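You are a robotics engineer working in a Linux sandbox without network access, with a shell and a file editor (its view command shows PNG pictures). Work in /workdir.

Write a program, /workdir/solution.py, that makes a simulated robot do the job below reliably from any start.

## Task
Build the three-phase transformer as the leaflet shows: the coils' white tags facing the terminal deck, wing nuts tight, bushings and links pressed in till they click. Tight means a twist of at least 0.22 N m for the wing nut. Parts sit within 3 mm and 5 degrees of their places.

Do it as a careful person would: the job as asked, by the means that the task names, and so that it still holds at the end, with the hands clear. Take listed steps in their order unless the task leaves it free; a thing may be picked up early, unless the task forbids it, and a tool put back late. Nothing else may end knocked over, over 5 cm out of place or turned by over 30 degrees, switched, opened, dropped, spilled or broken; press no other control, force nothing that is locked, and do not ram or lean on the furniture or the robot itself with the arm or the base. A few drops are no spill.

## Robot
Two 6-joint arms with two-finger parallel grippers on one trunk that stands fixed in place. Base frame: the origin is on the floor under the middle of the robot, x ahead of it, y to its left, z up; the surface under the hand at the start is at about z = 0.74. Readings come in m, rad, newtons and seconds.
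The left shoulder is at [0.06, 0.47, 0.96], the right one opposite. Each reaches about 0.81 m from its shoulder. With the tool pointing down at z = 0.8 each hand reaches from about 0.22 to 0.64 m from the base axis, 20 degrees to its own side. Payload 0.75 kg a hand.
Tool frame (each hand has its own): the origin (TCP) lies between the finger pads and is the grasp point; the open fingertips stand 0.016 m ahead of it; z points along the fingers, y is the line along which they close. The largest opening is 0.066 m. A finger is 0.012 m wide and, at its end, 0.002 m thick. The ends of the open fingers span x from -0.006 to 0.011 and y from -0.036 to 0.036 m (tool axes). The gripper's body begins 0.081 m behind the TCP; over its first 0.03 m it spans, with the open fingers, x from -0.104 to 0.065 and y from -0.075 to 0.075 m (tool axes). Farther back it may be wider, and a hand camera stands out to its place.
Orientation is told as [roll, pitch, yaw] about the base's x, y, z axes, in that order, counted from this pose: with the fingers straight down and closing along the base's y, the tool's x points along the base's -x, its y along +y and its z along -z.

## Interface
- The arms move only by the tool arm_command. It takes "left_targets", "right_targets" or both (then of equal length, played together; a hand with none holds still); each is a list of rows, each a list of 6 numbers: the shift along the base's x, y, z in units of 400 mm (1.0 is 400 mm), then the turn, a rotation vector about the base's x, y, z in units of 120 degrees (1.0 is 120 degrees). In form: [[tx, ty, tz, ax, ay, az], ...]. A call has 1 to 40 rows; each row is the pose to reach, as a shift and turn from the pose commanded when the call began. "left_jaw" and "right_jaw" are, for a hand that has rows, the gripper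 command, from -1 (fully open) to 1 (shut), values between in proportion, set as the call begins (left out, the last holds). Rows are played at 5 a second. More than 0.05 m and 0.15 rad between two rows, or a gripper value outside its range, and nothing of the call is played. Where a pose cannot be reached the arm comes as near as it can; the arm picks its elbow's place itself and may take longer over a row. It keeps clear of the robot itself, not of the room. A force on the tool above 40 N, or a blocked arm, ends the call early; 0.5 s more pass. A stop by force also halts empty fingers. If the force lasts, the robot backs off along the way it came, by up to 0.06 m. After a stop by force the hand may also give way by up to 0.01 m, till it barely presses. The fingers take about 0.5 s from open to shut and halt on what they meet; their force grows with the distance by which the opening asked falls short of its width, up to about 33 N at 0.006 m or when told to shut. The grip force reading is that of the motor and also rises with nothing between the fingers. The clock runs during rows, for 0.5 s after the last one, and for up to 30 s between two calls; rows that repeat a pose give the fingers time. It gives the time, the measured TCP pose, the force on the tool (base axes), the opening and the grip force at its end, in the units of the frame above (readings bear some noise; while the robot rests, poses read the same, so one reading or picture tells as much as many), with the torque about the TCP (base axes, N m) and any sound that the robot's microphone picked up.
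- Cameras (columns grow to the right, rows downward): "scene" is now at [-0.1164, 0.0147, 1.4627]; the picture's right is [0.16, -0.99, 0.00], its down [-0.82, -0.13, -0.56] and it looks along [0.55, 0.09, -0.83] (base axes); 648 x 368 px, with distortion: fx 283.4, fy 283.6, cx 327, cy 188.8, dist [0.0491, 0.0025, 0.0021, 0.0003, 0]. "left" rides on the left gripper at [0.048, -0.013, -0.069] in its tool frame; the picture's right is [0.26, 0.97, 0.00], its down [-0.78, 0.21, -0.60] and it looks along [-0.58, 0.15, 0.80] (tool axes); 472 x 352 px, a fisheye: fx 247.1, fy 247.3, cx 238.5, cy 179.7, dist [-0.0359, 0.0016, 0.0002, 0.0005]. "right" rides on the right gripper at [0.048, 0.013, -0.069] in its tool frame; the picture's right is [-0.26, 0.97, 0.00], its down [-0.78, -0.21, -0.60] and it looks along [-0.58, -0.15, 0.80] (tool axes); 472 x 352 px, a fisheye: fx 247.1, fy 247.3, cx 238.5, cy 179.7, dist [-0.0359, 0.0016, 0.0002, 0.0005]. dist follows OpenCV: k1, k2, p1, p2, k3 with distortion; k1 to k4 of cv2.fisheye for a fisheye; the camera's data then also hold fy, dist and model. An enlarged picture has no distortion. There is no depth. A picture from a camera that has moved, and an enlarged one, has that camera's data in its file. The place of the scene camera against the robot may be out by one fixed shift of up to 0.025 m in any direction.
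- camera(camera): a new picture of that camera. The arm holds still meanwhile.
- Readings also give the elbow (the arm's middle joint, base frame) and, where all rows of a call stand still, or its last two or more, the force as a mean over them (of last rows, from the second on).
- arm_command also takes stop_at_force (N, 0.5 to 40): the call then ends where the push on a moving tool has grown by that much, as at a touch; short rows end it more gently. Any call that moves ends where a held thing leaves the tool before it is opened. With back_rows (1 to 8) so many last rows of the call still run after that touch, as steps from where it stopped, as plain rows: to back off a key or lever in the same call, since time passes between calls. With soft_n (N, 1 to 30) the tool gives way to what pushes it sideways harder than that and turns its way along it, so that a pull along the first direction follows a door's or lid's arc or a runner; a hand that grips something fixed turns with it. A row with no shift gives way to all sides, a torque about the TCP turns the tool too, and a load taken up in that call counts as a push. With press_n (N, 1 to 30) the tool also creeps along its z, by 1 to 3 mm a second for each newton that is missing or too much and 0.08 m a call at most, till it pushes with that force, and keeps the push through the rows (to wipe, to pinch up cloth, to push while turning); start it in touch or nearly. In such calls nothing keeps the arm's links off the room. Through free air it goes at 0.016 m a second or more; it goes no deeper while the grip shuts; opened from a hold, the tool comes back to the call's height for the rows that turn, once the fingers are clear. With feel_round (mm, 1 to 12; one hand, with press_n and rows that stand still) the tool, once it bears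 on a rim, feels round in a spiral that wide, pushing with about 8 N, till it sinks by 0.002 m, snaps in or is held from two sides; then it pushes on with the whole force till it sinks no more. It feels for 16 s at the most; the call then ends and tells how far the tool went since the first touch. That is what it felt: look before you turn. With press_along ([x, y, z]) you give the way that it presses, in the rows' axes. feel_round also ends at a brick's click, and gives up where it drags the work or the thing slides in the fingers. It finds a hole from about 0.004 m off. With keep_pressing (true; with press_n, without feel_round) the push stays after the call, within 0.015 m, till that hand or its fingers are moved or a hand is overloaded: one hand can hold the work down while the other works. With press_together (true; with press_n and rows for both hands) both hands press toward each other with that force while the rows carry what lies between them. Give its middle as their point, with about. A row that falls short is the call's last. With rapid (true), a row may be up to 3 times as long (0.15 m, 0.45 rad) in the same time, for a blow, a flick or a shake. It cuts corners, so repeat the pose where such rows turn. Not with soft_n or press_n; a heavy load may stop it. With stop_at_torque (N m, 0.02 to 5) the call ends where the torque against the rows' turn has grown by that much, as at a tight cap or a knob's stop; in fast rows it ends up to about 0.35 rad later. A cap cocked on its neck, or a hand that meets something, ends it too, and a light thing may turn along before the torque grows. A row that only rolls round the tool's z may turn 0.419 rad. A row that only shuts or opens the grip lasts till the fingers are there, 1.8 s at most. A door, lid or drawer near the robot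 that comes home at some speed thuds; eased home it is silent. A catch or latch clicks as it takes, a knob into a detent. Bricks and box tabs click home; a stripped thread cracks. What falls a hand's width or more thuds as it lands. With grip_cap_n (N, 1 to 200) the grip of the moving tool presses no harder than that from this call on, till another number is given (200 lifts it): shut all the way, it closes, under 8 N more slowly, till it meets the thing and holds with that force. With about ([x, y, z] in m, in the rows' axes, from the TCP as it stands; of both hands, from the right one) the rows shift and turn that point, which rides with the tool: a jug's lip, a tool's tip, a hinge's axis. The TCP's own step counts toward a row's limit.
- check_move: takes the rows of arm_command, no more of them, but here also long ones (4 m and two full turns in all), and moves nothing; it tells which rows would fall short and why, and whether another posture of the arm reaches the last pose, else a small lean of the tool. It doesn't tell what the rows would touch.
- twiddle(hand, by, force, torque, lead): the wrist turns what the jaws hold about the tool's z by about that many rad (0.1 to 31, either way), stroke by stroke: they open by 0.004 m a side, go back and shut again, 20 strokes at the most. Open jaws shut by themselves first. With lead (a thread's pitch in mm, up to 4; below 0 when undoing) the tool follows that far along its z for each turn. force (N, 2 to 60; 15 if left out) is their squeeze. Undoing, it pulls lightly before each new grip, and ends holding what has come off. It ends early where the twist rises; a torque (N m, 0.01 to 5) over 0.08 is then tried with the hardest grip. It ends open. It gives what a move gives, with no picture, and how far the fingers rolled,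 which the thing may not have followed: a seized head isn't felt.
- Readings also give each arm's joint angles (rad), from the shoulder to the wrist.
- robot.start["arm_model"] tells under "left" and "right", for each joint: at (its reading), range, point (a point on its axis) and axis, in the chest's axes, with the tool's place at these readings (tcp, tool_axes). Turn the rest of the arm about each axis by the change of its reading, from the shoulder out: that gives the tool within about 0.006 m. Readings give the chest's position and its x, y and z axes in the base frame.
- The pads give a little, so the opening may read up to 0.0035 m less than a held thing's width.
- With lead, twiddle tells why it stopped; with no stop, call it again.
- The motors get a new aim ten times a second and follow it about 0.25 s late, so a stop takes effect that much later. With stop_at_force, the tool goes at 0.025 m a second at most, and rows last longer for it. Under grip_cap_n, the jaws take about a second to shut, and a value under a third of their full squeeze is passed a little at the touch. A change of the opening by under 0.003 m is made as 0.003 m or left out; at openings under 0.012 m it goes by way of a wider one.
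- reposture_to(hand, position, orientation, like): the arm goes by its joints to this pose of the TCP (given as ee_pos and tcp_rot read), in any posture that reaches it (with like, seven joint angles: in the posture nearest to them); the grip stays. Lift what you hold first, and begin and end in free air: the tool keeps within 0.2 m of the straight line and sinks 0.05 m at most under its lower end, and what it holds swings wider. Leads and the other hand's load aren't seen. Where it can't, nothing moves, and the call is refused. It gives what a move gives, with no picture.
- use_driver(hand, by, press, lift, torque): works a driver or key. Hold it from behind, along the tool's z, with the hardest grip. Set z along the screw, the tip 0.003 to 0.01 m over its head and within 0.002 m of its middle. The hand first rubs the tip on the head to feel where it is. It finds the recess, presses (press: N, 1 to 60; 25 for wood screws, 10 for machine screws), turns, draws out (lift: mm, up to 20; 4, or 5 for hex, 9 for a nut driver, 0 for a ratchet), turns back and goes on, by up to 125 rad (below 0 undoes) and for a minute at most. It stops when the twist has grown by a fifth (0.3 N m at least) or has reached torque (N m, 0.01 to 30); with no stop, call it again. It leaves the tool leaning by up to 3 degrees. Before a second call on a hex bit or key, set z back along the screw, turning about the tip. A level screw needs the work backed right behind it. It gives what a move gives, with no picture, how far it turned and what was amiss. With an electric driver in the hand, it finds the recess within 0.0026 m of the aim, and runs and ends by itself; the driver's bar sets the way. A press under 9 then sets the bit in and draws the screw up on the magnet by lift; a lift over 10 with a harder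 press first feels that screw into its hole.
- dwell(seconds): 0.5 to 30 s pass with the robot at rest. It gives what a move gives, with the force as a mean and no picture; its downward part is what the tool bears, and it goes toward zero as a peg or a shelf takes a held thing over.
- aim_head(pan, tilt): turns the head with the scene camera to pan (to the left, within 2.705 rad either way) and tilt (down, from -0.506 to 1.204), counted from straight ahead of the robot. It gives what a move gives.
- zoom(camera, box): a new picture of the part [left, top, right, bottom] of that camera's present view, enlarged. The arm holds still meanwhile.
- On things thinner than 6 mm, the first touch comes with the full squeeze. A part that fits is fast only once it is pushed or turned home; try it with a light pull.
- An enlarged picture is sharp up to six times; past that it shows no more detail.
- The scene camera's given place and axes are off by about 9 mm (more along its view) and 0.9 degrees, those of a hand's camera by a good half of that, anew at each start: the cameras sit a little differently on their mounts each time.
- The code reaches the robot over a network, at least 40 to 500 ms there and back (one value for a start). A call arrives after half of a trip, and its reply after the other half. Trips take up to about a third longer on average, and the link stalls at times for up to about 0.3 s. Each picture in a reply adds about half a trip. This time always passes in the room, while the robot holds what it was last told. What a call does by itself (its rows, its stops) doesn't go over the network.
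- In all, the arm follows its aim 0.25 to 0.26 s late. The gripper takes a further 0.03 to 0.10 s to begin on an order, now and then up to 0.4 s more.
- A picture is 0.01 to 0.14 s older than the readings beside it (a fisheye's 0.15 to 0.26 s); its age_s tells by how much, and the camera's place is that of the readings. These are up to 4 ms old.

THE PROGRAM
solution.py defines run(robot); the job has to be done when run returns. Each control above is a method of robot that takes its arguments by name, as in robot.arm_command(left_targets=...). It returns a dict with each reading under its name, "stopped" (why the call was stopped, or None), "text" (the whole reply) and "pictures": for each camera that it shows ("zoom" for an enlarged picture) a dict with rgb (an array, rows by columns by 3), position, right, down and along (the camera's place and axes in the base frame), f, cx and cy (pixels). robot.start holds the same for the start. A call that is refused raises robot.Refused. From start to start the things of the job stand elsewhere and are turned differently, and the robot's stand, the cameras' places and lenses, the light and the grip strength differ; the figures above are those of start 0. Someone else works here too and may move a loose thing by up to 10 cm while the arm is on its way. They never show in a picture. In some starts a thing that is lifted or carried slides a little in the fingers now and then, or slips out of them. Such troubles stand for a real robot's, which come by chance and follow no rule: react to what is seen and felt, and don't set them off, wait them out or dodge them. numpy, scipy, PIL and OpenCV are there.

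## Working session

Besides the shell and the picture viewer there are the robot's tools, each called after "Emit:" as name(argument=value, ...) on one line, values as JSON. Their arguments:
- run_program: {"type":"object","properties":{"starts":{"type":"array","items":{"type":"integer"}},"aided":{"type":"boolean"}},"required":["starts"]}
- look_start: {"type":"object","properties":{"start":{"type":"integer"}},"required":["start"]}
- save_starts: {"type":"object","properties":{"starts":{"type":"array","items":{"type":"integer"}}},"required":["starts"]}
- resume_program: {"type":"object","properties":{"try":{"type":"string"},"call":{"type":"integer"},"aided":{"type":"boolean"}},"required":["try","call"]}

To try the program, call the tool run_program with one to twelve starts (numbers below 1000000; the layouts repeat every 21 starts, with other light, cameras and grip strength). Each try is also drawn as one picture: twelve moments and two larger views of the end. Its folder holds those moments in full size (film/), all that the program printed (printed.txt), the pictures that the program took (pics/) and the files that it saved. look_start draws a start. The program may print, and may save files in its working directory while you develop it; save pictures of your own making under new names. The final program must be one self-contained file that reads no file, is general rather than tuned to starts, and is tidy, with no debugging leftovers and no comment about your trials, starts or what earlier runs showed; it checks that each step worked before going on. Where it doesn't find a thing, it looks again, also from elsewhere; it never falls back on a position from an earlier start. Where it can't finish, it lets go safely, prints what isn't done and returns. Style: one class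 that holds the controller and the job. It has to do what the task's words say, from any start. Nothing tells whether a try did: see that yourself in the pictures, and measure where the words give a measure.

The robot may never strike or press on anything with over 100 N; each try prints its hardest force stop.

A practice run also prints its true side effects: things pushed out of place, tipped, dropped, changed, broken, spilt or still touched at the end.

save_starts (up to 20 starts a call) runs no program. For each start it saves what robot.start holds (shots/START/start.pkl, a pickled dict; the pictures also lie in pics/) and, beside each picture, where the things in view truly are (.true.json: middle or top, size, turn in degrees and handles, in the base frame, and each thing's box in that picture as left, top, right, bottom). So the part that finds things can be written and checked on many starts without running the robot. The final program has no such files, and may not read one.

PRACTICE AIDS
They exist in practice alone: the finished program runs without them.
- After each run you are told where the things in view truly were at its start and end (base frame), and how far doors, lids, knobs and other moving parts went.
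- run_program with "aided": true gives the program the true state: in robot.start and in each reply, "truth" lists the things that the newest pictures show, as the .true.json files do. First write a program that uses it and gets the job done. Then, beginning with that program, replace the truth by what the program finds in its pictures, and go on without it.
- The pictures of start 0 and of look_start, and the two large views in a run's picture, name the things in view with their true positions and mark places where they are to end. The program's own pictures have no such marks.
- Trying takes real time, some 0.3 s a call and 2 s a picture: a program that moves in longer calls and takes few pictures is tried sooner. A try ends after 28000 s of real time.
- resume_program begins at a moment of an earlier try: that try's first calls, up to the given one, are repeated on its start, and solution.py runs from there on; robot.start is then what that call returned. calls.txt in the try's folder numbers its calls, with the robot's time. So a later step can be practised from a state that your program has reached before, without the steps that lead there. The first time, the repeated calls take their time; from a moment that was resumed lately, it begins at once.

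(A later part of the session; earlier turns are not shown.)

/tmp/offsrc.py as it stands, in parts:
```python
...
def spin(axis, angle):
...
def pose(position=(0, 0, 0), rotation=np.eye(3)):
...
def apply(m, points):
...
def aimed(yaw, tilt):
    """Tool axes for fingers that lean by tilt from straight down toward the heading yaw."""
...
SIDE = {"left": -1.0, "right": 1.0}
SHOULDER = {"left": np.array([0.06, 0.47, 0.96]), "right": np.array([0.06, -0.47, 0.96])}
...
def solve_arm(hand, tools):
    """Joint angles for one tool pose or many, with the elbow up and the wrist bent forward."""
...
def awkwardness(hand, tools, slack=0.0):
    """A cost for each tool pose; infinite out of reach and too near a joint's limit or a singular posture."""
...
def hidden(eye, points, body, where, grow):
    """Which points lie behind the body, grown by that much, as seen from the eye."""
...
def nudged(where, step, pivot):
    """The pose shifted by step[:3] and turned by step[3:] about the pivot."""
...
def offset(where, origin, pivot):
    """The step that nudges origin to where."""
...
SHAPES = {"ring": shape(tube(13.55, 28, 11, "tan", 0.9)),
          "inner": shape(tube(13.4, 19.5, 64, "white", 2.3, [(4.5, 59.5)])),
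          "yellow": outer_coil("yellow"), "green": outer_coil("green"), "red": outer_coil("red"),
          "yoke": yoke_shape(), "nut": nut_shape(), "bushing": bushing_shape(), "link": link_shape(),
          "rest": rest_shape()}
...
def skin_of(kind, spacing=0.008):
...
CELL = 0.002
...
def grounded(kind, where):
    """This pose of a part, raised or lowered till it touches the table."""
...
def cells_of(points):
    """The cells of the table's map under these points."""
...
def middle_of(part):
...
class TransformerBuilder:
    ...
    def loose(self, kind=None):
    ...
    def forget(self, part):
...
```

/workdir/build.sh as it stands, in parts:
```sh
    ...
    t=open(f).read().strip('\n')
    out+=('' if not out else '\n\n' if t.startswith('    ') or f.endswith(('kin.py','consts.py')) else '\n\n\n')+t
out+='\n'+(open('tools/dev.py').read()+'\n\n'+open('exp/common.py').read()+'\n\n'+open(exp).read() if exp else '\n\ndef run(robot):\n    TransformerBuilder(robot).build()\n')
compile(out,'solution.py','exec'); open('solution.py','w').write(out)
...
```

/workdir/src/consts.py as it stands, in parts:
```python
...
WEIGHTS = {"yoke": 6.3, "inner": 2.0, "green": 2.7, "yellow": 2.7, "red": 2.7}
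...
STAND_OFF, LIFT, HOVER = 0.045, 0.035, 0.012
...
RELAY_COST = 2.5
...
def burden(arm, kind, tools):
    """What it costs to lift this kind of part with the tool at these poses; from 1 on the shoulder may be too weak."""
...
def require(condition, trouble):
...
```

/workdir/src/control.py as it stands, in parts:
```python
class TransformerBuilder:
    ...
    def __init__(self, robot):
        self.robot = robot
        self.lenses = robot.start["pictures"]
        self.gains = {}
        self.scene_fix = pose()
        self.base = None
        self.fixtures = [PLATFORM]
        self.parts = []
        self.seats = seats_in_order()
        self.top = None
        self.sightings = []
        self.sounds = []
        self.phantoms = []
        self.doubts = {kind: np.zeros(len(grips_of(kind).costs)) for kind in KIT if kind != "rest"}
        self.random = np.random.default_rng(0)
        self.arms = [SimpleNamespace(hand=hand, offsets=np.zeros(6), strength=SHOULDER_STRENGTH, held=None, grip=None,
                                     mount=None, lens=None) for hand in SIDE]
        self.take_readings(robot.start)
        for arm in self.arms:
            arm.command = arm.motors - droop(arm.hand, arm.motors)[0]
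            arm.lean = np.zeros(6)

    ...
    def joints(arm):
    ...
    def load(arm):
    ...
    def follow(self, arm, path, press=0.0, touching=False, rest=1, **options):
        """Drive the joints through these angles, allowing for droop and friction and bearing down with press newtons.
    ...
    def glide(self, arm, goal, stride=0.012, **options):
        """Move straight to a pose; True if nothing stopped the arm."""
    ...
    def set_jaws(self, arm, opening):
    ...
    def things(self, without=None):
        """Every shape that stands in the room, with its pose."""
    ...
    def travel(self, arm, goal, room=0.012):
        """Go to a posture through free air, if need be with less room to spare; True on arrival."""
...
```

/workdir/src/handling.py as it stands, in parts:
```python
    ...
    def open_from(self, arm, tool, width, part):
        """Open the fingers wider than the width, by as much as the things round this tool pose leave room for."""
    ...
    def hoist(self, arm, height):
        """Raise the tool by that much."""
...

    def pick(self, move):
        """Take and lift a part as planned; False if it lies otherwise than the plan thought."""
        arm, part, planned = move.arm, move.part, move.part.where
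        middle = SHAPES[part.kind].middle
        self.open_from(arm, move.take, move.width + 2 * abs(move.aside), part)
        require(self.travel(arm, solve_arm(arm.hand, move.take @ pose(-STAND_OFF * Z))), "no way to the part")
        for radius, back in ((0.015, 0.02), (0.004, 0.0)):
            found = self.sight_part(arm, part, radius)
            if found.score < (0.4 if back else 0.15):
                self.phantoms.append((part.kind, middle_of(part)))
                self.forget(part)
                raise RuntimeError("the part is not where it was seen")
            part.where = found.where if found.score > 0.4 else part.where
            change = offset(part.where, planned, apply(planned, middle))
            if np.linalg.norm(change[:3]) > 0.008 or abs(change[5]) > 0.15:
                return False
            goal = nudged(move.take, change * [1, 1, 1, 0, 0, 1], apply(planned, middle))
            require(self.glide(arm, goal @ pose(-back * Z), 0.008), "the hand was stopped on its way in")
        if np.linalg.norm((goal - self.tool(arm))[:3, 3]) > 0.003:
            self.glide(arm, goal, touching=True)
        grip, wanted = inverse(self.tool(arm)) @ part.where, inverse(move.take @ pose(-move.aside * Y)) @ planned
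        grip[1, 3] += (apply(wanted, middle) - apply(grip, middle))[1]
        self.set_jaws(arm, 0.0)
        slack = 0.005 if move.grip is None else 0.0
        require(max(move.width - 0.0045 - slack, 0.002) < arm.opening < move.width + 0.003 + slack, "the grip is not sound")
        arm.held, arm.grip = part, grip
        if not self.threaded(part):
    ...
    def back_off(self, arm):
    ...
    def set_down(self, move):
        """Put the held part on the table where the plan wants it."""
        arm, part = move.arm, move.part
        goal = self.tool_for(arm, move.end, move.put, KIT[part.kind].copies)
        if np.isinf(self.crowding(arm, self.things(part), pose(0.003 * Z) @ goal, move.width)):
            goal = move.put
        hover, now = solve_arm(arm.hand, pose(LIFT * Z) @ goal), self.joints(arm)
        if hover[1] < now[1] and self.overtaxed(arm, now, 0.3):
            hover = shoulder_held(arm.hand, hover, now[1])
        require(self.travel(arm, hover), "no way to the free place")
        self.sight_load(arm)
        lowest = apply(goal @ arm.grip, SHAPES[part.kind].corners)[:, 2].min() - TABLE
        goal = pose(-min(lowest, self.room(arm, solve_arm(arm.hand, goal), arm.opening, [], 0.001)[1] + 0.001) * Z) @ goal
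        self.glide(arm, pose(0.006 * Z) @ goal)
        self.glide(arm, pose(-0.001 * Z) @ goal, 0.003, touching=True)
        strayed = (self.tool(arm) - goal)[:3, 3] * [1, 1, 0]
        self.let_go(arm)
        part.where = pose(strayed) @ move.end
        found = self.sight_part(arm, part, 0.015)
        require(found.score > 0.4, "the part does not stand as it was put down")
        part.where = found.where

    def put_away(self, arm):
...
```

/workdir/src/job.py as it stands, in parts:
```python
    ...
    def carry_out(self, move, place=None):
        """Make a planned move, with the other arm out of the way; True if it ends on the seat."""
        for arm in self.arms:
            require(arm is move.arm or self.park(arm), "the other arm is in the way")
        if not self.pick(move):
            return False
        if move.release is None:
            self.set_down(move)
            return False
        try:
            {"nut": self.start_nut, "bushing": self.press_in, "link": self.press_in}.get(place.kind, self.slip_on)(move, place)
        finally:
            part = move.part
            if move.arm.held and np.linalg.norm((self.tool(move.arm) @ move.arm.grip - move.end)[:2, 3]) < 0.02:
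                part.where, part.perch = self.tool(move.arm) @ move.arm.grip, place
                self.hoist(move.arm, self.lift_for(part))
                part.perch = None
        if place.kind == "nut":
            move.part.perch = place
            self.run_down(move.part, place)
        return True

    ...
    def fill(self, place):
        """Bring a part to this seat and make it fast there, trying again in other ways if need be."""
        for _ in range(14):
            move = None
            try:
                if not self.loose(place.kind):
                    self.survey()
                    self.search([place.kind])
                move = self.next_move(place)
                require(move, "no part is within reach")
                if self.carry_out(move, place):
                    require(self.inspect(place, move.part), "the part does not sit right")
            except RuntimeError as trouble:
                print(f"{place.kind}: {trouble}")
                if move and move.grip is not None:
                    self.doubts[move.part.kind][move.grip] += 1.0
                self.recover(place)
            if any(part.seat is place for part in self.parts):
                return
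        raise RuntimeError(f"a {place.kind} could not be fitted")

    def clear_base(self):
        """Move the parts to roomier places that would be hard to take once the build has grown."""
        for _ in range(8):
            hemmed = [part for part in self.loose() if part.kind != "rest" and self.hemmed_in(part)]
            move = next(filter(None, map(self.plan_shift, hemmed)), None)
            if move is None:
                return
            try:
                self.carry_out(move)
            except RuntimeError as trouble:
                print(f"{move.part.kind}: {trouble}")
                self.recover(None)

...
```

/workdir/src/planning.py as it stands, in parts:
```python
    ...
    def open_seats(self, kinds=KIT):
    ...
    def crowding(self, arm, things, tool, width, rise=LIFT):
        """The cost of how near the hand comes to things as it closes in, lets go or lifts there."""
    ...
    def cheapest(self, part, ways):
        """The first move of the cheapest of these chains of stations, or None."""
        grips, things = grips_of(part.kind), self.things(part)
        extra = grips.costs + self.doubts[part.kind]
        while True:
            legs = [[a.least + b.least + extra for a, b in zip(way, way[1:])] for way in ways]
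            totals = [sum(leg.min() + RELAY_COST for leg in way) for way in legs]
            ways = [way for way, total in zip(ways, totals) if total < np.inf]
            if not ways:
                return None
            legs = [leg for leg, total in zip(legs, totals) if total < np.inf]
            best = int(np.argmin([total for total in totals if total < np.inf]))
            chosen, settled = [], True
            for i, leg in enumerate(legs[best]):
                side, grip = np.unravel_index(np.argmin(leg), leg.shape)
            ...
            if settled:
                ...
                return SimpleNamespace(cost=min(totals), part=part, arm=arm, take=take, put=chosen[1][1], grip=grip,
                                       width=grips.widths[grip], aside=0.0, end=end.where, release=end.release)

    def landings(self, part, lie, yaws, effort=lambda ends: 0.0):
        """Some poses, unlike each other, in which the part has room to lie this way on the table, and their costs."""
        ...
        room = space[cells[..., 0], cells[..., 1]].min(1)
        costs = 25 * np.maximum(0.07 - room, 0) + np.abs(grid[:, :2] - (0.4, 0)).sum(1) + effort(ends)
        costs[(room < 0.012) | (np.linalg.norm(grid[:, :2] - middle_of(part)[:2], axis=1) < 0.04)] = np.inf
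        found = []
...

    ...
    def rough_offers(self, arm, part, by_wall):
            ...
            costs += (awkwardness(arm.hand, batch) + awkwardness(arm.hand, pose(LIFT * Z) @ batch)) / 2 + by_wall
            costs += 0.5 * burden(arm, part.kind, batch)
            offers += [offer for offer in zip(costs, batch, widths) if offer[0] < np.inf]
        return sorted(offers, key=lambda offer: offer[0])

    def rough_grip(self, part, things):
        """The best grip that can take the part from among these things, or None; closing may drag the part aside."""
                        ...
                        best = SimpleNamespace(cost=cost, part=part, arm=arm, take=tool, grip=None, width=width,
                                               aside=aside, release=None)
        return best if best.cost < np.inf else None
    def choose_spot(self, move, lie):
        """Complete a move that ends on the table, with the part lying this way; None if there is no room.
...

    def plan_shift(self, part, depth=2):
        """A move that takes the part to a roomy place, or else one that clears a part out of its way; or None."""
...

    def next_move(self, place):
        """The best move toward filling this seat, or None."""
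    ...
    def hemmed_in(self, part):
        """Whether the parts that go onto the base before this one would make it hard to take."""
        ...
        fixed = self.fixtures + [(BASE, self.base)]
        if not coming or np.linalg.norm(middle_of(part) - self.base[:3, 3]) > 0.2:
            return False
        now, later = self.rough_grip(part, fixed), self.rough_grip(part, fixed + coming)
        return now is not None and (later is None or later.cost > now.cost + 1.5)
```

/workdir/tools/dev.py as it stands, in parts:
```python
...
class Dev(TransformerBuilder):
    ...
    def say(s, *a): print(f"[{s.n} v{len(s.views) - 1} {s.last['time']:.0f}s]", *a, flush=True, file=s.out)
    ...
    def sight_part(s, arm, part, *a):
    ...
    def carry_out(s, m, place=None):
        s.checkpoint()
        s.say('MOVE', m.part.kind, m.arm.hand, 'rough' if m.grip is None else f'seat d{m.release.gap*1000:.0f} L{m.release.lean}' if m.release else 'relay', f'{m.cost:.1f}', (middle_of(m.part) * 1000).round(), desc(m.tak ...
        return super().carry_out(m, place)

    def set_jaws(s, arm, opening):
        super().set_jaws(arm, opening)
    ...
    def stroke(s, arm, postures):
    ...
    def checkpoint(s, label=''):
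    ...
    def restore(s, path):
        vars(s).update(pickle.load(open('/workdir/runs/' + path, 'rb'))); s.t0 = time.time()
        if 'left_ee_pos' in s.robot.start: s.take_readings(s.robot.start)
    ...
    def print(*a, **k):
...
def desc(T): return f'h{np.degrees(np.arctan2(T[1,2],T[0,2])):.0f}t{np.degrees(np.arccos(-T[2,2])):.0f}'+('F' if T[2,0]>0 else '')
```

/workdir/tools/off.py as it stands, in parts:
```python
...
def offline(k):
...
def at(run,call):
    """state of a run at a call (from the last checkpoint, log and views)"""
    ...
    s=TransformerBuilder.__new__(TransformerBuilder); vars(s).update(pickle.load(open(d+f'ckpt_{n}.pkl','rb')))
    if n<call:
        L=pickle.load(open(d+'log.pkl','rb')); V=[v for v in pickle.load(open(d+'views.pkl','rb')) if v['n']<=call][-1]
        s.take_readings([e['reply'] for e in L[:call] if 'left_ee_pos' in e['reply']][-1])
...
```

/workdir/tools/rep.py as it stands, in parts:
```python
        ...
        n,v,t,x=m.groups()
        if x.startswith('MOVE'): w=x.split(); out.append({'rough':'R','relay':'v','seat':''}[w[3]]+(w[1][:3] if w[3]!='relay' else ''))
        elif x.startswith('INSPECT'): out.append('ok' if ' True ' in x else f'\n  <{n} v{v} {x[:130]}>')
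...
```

```bash
cd /workdir
cat > tools/ed.py <<'E'
def sub(f,a,b):
    f='/workdir/'+(f if '/' in f else 'src/'+f); s=open(f).read(); assert s.count(a)==1,(f,a,s.count(a)); open(f,'w').write(s.replace(a,b))
def cut(f,a,b,new):
    f='/workdir/'+(f if '/' in f else 'src/'+f); s=open(f).read(); i=s.index(a); j=s.index(b,i) if b else len(s); open(f,'w').write(s[:i]+new+s[j:])
E
cd tools && python - <<'E'
from ed import *
cut('planning.py','    def landings(','        costs = 25 *','''    def table_room(self, part, ends, things):
        """How far the part would lie from these things and from the table's edge, at each of many poses."""
        free = self.top.copy()
        for body, where in things:
            cv2.fillConvexPoly(free, cv2.convexHull(cells_of(apply(where, body.corners))[:, ::-1]), 0)
        cells = cells_of(skin_of(part.kind, 0.012) @ np.swapaxes(ends[..., :3, :3], -1, -2) + ends[..., None, :3, 3])
        return cv2.distanceTransform(free, cv2.DIST_L2, 3)[cells[..., 0], cells[..., 1]].min(-1) * CELL

    def landings(self, part, lie, yaws, effort=lambda ends: 0.0):
        """Some poses, unlike each other, in which the part has room to lie this way on the table, and their costs."""
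        grid = np.array(list(product(np.arange(0.28, 0.57, 0.02), np.arange(-0.56, 0.57, 0.02), yaws)))
        centred = pose(-apply(lie, SHAPES[part.kind].middle) * [1, 1, 0]) @ grounded(part.kind, lie)
        ends = pose(grid * [1, 1, 0], spin(2, grid[:, 2])) @ centred
        room = self.table_room(part, ends, self.things(part))
''')
sub('planning.py','''            costs += 0.5 * burden(arm, part.kind, batch)
''','''            loads = burden(arm, part.kind, batch)
            costs += np.where(loads < (1 if part.kind == "yoke" else 2.5), 0.5 * loads, np.inf)
''')
sub('planning.py','''aside=aside, release=None)''','''aside=aside, release=None, stroke=None)''')
sub('planning.py','''end=end.where, release=end.release)''','''end=end.where, release=end.release, stroke=None)''')
cut('planning.py','    def plan_shift(','    def next_move(','''    def touch_offers(self, arm, part):
        """Many tool poses that set both fingertips on the part's flat top: cost, pose and opening of each."""
        body, middle, count = SHAPES[part.kind], middle_of(part), 60000
        corners = apply(part.where, body.corners)
        spots = self.random.uniform(corners.min(0), corners.max(0), (count, 3))
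        spots[:, 2] = corners[:, 2].max()
        yaw, tilt, openings = self.random.uniform((-np.pi, -1.2, 0.004), (np.pi, 1.2, 0.045), (count, 3)).T
        axes = aimed(yaw, tilt)
        edges = np.where(tilt[:, None] > 0, (0.0075, 0, 0.016), (-0.0025, 0, 0.016))
        tools = pose(spots + 0.002 * Z - np.einsum("nij,nj->ni", axes, edges), axes)
        costs = awkwardness(arm.hand, tools) + 40 * np.linalg.norm((spots - middle)[:, :2], axis=1) - 15 * openings
        good = np.nonzero(np.isfinite(costs))[0]
        for side, probe in product((-0.5, 0.5), (X, -X, Y, -Y)):
            tips = spots[good] + side * openings[good, None] * axes[good, :, 1] + 0.003 * probe - 0.0015 * Z
            good = good[hidden(middle + 5 * Z, tips, body, part.where, 0.0)]
        return [(costs[i], arm, tools[i], openings[i]) for i in good]

    def remoteness(self, part, things):
        """For shifts of the part on a centimetre grid: how much sliding is then left before it lies handy."""
        shifts = np.stack(np.meshgrid(SLIDE_GRID, SLIDE_GRID, [0.0], indexing="ij"), -1)[:, :, 0]
        fixed, room = (self.table_room(part, pose(shifts) @ part.where, these) for these in (things, self.things(part)))
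        reach = np.min([np.linalg.norm((middle_of(part) + shifts - SHOULDER[hand])[..., :2], axis=-1) for hand in SIDE], 0)
        toll = np.where(fixed > 0, np.where(room > 0.004, 0.01, 0.025), 1.0)
        left = 6 * np.maximum(reach - (0.47 if part.kind == "yoke" else 0.55), 0) + 4 * np.maximum(0.03 - room, 0) + toll
        for _ in SLIDE_GRID:
            left = np.minimum(left, cv2.erode(left, cv2.getStructuringElement(cv2.MORPH_CROSS, (3, 3))) + toll)
        return left

    def plan_slide(self, part, things):
        """The best way to slide the part between these things toward a handier place, or None."""
        strokes = spin(2, np.arange(24) * np.pi / 12)[:, None, :, 0] * np.arange(16)[:, None] * 0.01
        room = self.table_room(part, pose(strokes) @ part.where, things)
        cells = ((strokes[..., :2] - SLIDE_GRID[0]) / 0.01).round().astype(int)
        left = self.remoteness(part, self.standing(part))[cells[..., 0], cells[..., 1]]
        offers = sorted((offer for arm in self.arms for offer in self.touch_offers(arm, part)), key=lambda offer: offer[0])
        moves, itself = [], [(SHAPES[part.kind], part.where)]
        for cost, arm, tool, opening in offers[:600]:
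            cost += self.crowding(arm, things, tool, opening)
            if np.isinf(cost) or self.room(arm, solve_arm(arm.hand, tool), opening, itself, 0.001)[0] < 0:
                continue
            fine = (room >= min(room[0, 0], 0.006)) & np.isfinite(awkwardness(arm.hand, pose(strokes) @ tool))
            while True:
                gains = (left[0, 0] - left) * np.logical_and.accumulate(fine, 1)
                way, last = np.unravel_index(np.argmax(gains), gains.shape)
                clear = [self.room(arm, q, opening, things, 0.002)[0] > 0
                         for q in solve_arm(arm.hand, pose(strokes[way, 1:last + 1]) @ tool)]
                if all(clear):
                    break
                fine[way, 1 + clear.index(False)] = False
            moves.append(SimpleNamespace(cost=cost + 4.5 - 12 * gains.max(), gain=gains.max(), part=part, arm=arm, take=tool,
                                         grip=None, width=opening, release=None, stroke=strokes[way, last]))
            if len(moves) == 12:
                break
        return min((move for move in moves if move.gain > 0.015), key=lambda move: move.cost, default=None)

    def standing(self, part):
        """The things that are not to be moved out of this part's way."""
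        movable = [p.where for p in self.loose() if p.kind != "rest" and p.perch is None]
        return [thing for thing in self.things(part) if not any(thing[1] is where for where in movable)]

    def free_up(self, part, things):
        """The best move that lifts or slides the part from among these things to a roomier place, or None."""
        lift = self.rough_grip(part, things)
        moves = [lift and self.choose_spot(lift, part.where)]
        if part.perch is None and (not moves[0] or lift.cost > 3):
            moves.append(self.plan_slide(part, things))
        return min(filter(None, moves), key=lambda move: move.cost, default=None)

    def plan_shift(self, part, depth=2):
        """A move that takes the part to a roomy place, or else one that clears a part out of its way; or None."""
        move = self.free_up(part, self.things(part))
        wanted = None if move or depth == 0 else self.free_up(part, self.standing(part))
        if not wanted:
            return move
        shifts = [pose()] if wanted.stroke is None else pose(np.linspace(0, wanted.stroke, 12))
        lane, known = [(SHAPES[part.kind], shift @ part.where) for shift in shifts], self.fixtures
        others = [p for p in self.loose() if p is not part and p.kind != "rest" and p.perch is None]
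        for shift, other in product(shifts, others):
            thing = [(SHAPES[other.kind], other.where)]
            if (np.isinf(self.crowding(wanted.arm, thing, shift @ wanted.take, wanted.width))
                    or wanted.stroke is not None and self.table_room(part, shift @ part.where, thing) < 0.008):
                self.reserved = lane
                move, self.reserved = self.plan_shift(other, depth - 1), []
                return move
        return None

''')
sub('planning.py','''        lane, known = [(SHAPES[part.kind], shift @ part.where) for shift in shifts], self.fixtures
''','')
sub('planning.py','self.reserved = lane\n','self.reserved = [(SHAPES[part.kind], ahead @ part.where) for ahead in shifts]\n')
sub('planning.py','room = self.table_room(part, ends, self.things(part))','room = self.table_room(part, ends, self.things(part) + self.reserved)')
sub('control.py','        self.phantoms = []\n','        self.phantoms = []\n        self.reserved = []\n')
sub('consts.py','CUBE =','SLIDE_GRID = np.arange(-32, 33) * 0.01\nCUBE =')
cut('planning.py','        now, later = self.rough_grip',None,'''        now, later = (self.rough_grip(part, things) for things in (fixed, fixed + coming))
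        if not now or now.cost > 3:
            now, later = (self.plan_slide(part, things) for things in (fixed, fixed + coming))
        return now is not None and (later is None or later.cost > now.cost + 1.5)
''')
sub('planning.py','''        if not coming or np.linalg''','''        if np.linalg''')

cut('handling.py','    def pick(','        if np.linalg.norm((goal - self.tool(arm))','''    def approach(self, move):
        """Bring the fingers to the part by sight; returns the tool's goal, or None if the plan does not fit how it lies."""
        arm, part, planned = move.arm, move.part, move.part.where
        middle = middle_of(part)
        require(self.travel(arm, solve_arm(arm.hand, move.take @ pose(-STAND_OFF * Z))), "no way to the part")
        for radius, back in ((0.015, 0.02), (0.004, 0.0)):
            found = self.sight_part(arm, part, radius)
            if found.score < (0.4 if back else 0.15):
                self.phantoms.append((part.kind, middle))
                self.forget(part)
                raise RuntimeError("the part is not where it was seen")
            part.where = found.where if found.score > 0.4 else part.where
            change = offset(part.where, planned, middle)
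            if np.linalg.norm(change[:3]) > 0.008 or abs(change[5]) > 0.15:
                return None
            goal = nudged(move.take, change * [1, 1, 1, 0, 0, 1], middle)
            require(self.glide(arm, goal @ pose(-back * Z), 0.008), "the hand was stopped on its way in")
        return goal

    def find_again(self, arm, part, expected):
        """Note where a part lies that the hand has just left."""
        part.where = expected
        found = self.sight_part(arm, part, 0.015)
        require(found.score > 0.4, "the part does not lie as it was left")
        part.where = found.where

    def slide_along(self, move):
        """Press the fingertips on a part's top and slide it over the table."""
        arm, force = move.arm, 6 + 1.3 * WEIGHTS.get(move.part.kind, 0.0)
        self.set_jaws(arm, move.width)
        goal = self.approach(move)
        if goal is None:
            return
        goal = pose(-0.002 * Z) @ goal
        self.glide(arm, goal, touching=True)
        steps = np.linspace(0, move.stroke, int(np.linalg.norm(move.stroke) / 0.004) + 2)
        path = list(solve_arm(arm.hand, pose(steps) @ goal))
        self.follow(arm, path[:1] * 3 + path, press=force, touching=True)
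        self.follow(arm, [self.joints(arm)], press=0.01, touching=True)
        moved = (self.tool(arm) - goal)[:3, 3] * [1, 1, 0]
        self.hoist(arm, 0.015)
        self.back_off(arm)
        self.find_again(arm, move.part, pose(moved) @ move.part.where)

    def pick(self, move):
        """Take and lift a part as planned; False if it lies otherwise than the plan thought."""
        arm, part, planned = move.arm, move.part, move.part.where
        middle = SHAPES[part.kind].middle
        self.open_from(arm, move.take, move.width + 2 * abs(move.aside), part)
        goal = self.approach(move)
        if goal is None:
            return False
''')
sub('handling.py','''        part.where = pose(strayed) @ move.end
        found = self.sight_part(arm, part, 0.015)
        require(found.score > 0.4, "the part does not stand as it was put down")
        part.where = found.where
''','''        self.find_again(arm, part, pose(strayed) @ move.end)
''')
sub('job.py','''        if not self.pick(move):''','''        if move.stroke is not None:
            self.slide_along(move)
            return False
        if not self.pick(move):''')
sub('job.py','for _ in range(14):','for _ in range(20):')
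sub('job.py','for _ in range(8):','for _ in range(12):')
sub('tools/dev.py',"""        s.checkpoint()
""","""        s.checkpoint()
        if m.stroke is not None:
            s.say('MOVE', m.part.kind, m.arm.hand, 'slide', f'{m.cost:.1f}', (middle_of(m.part) * 1000).round(), desc(m.take), (m.stroke * 1000).round(), f'w{m.width*1000:.0f} gain {m.gain:.2f}'); s.ref = m.take
            return super().carry_out(m, place)
""")
sub('tools/dev.py',"vars(s).update(pickle.load(open('/workdir/runs/' + path, 'rb')));","vars(s).update(pickle.load(open('/workdir/runs/' + path, 'rb'))); s.reserved = [];")
sub('tools/off.py',"'rb')))\n    if n<call","'rb'))); s.reserved=[]\n    if n<call")
sub('tools/rep.py',"'rough':'R',","'rough':'R','slide':'S',")
E
cat > pl1.py <<'E'
"""dry run of the whole plan on the offline layouts"""
from off import *
def do(m):
    if m.stroke is not None: m.part.where=pose(m.stroke)@m.part.where; return f'[S {m.part.kind[:3]} {m.cost:.1f} {m.arm.hand[0]}{desc(m.take)} w{m.width*1000:.0f} {m.stroke[0]*100:.0f},{m.stroke[1]*100:.0f}]'
    m.part.where=m.end
    return f'[R {m.part.kind[:3]} {m.cost:.1f} {desc(m.take)} r{np.degrees(np.arcsin(m.take[2,1])):.0f} w{m.width*1000:.0f}]' if m.grip is None else '' if m.release else 'v'
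for k in sys.argv[1:]:
    s=offline(int(k)) if ':' not in k else at(k.split(':')[0],int(k.split(':')[1])); t0=time.time(); out=[]
    for p in s.loose(): p.where=grounded(p.kind,p.where)
    for _ in range(8):
        H=[p for p in s.loose() if p.kind!='rest' and s.hemmed_in(p)]; m=next(filter(None,map(s.plan_shift,H)),None)
        if H: out.append('EARLY '+','.join(p.kind for p in H)+(do(m) if m else ':none'))
        if not m: break
    for place in s.open_seats():
        o=place.kind[:3]
        for i in range(12):
            m=s.next_move(place)
            if m is None:
                p=(s.loose(place.kind) or [None])[0]
                if p: o+=f':NONE({middle_of(p)[:2]})'; p.where=s.base@place.where; p.seat=place
                break
            o+=do(m)
            if m.release:
                o+=f'{m.cost-RELAY_COST:.0f}'+(f'd{m.release.gap*1000:.0f}' if m.release.gap else '')+(f'({desc(m.put)} L{m.release.lean})' if place.kind=='yoke' else ''); m.part.where=s.base@place.where; m.part.seat=place; break
        out.append(o)
    print(k,' '.join(out),f't{time.time()-t0:.0f}',flush=True)
E
(timeout 570 python pl1.py 0 2 4 6 > /tmp/a.txt 2>&1 & timeout 570 python pl1.py 023_start8:61 3 7 9 1 5 > /tmp/b.txt 2>&1; wait; cat /tmp/a.txt /tmp/b.txt | cut -c1-720)
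```

```text
0 EARLY red[R red 8.8 h-47t57 r5 w20] rin1d15 rin0 rinv0 innv0 inn0 innv0 grev1 yel3d30 red0 yok2(h90t45 L0) nut0 nut1 bus0 bus0 bus[R bus 0.4 h59t19 r18 w26]0 lin0 lin0 t106
2 rin0 rin0 rin2d15 inn0 inn0 inn0 gre1 yel[R yel 1.3 h-28t54F r-2 w57]0 red1 yok[S yok 2.4 rh-2t51 w44 -0,-15][S yok 3.1 rh6t26 w45 3,-12][S yok 3.6 rh-10t23F w45 -3,0][R bus 0.1 h13t18 r-2 w24][S yok 2.5 rh-10t4 w43 -12,0][R yok 0.8 h106t4F r-2 w24]2(h-90t55 L0) nutv0 nutv0 bus0 bus0 bus0 linv0 linv0 t55
4 rin4d60 rin1d15 rinv0 inn1 inn0 innv0 gre3d30 yel4d30 redv0 yok[S yok 3.4 rh4t35 w44 -1,-5][S yok 2.5 rh15t24 w42 -0,-15][S yok 1.5 rh-6t19 w41 -8,-13][R yok 2.7 h-19t30 r25 w27]13d24(h80t56 L15) nut0 nut0 bus0 bus0 bus0 lin0 linv0 t59
6 rin1d15 rin0 rinv0 inn0 inn0 inn2d15 gre[R gre 1.5 h-4t47 r-4 w57]2d15 yel0 redv0 yok[S yok 3.6 rh19t32 w39 -1,-3][R nut 0.7 h73t39F r-2 w36][S yok 2.9 rh14t25 w45 -4,-14][S yok 2.1 rh13t24 w45 -0,-15][R yok 1.9 h10t23 r-23 w26]9d19(h87t55 L5) nut0 nut0 bus0 bus1 busv0 lin1 linv0 t43
023_start8:61 rin1d15 rin0 rinv0 inn0 inn0 inn2d15 grev1 yel0 red2d15 yok[S yok 2.4 rh39t42 w38 -3,-13][S yok 2.9 rh27t20 w40 -0,-9][S yok 2.4 rh28t35F w40 -14,-4]8d19(h86t55 L5) nut0 nut0 bus0 bus0 bus0 linv0 lin[S lin 4.2 rh65t59 w9 -0,-15]v0 t48
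3 rin1d15 rinv2d15 rinv0 inn0 inn2 inn[R inn 1.7 h-24t61 r1 w38]0 grev1 yel[R yel 1.1 h-44t42F r2 w57]2d30 redv0 yok[S yok 3.0 rh-103t10 w44 0,7][S yok 2.9 rh87t10 w45 -9,0]v2(h90t55 L0) nut0 nutv0 bus0 bus0 bus0 lin0 lin1 t62
7 rin1d15 rin0 rinv0 inn2 inn0 innv0 grev0 yel1 redv0 yok[S yok 2.1 rh-19t18F w38 -13,3]2(h90t55 L0) nut0 nut0 bus0 bus0 bus0 lin0 lin0 t26
9 rin1d15 rin0 rin4d60 inn0 inn0 inn0 gre2 yel0 red2d15 yok[S yok 2.4 rh59t29 w30 -4,-14][S yok 2.4 rh-73t22 w42 -13,3]v11d22(h80t46 L10) nut0 nut0 bus0 bus1 busv0 lin0 lin0 t32
1 rinv2d15 rinv1d15 rinv0 inn0 inn0 inn[R inn 1.3 h-32t50 r1 w39]0 grev0 yelv1 red0 yok1(h90t55 L0) nut0 nutv0 bus0 bus0 bus0 lin1 lin[R lin 1.0 h169t25 r-10 w45]0 t48
5 rinv1d15 rin0 rinv0 inn0 inn0 innv0 gre2d15 yelv0 redv0 yokv2(h90t55 L0) nut0 nut0 bus0 bus0 bus1 lin0 lin0 t58
```

```bash
cd /workdir && wc -l src/*.py && ls
```

```text
    39 src/consts.py
   323 src/control.py
   158 src/finding.py
    86 src/grips.py
   168 src/handling.py
    11 src/head.py
   111 src/job.py
   142 src/kin.py
   115 src/models.py
   170 src/mounting.py
   280 src/planning.py
   151 src/shapes.py
    92 src/survey.py
   188 src/vision.py
  2034 total
__pycache__
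build.sh
exp
pics
runs
shots
solution.py
src
src_ctx6
src_ctx7
start0
tools
v
```

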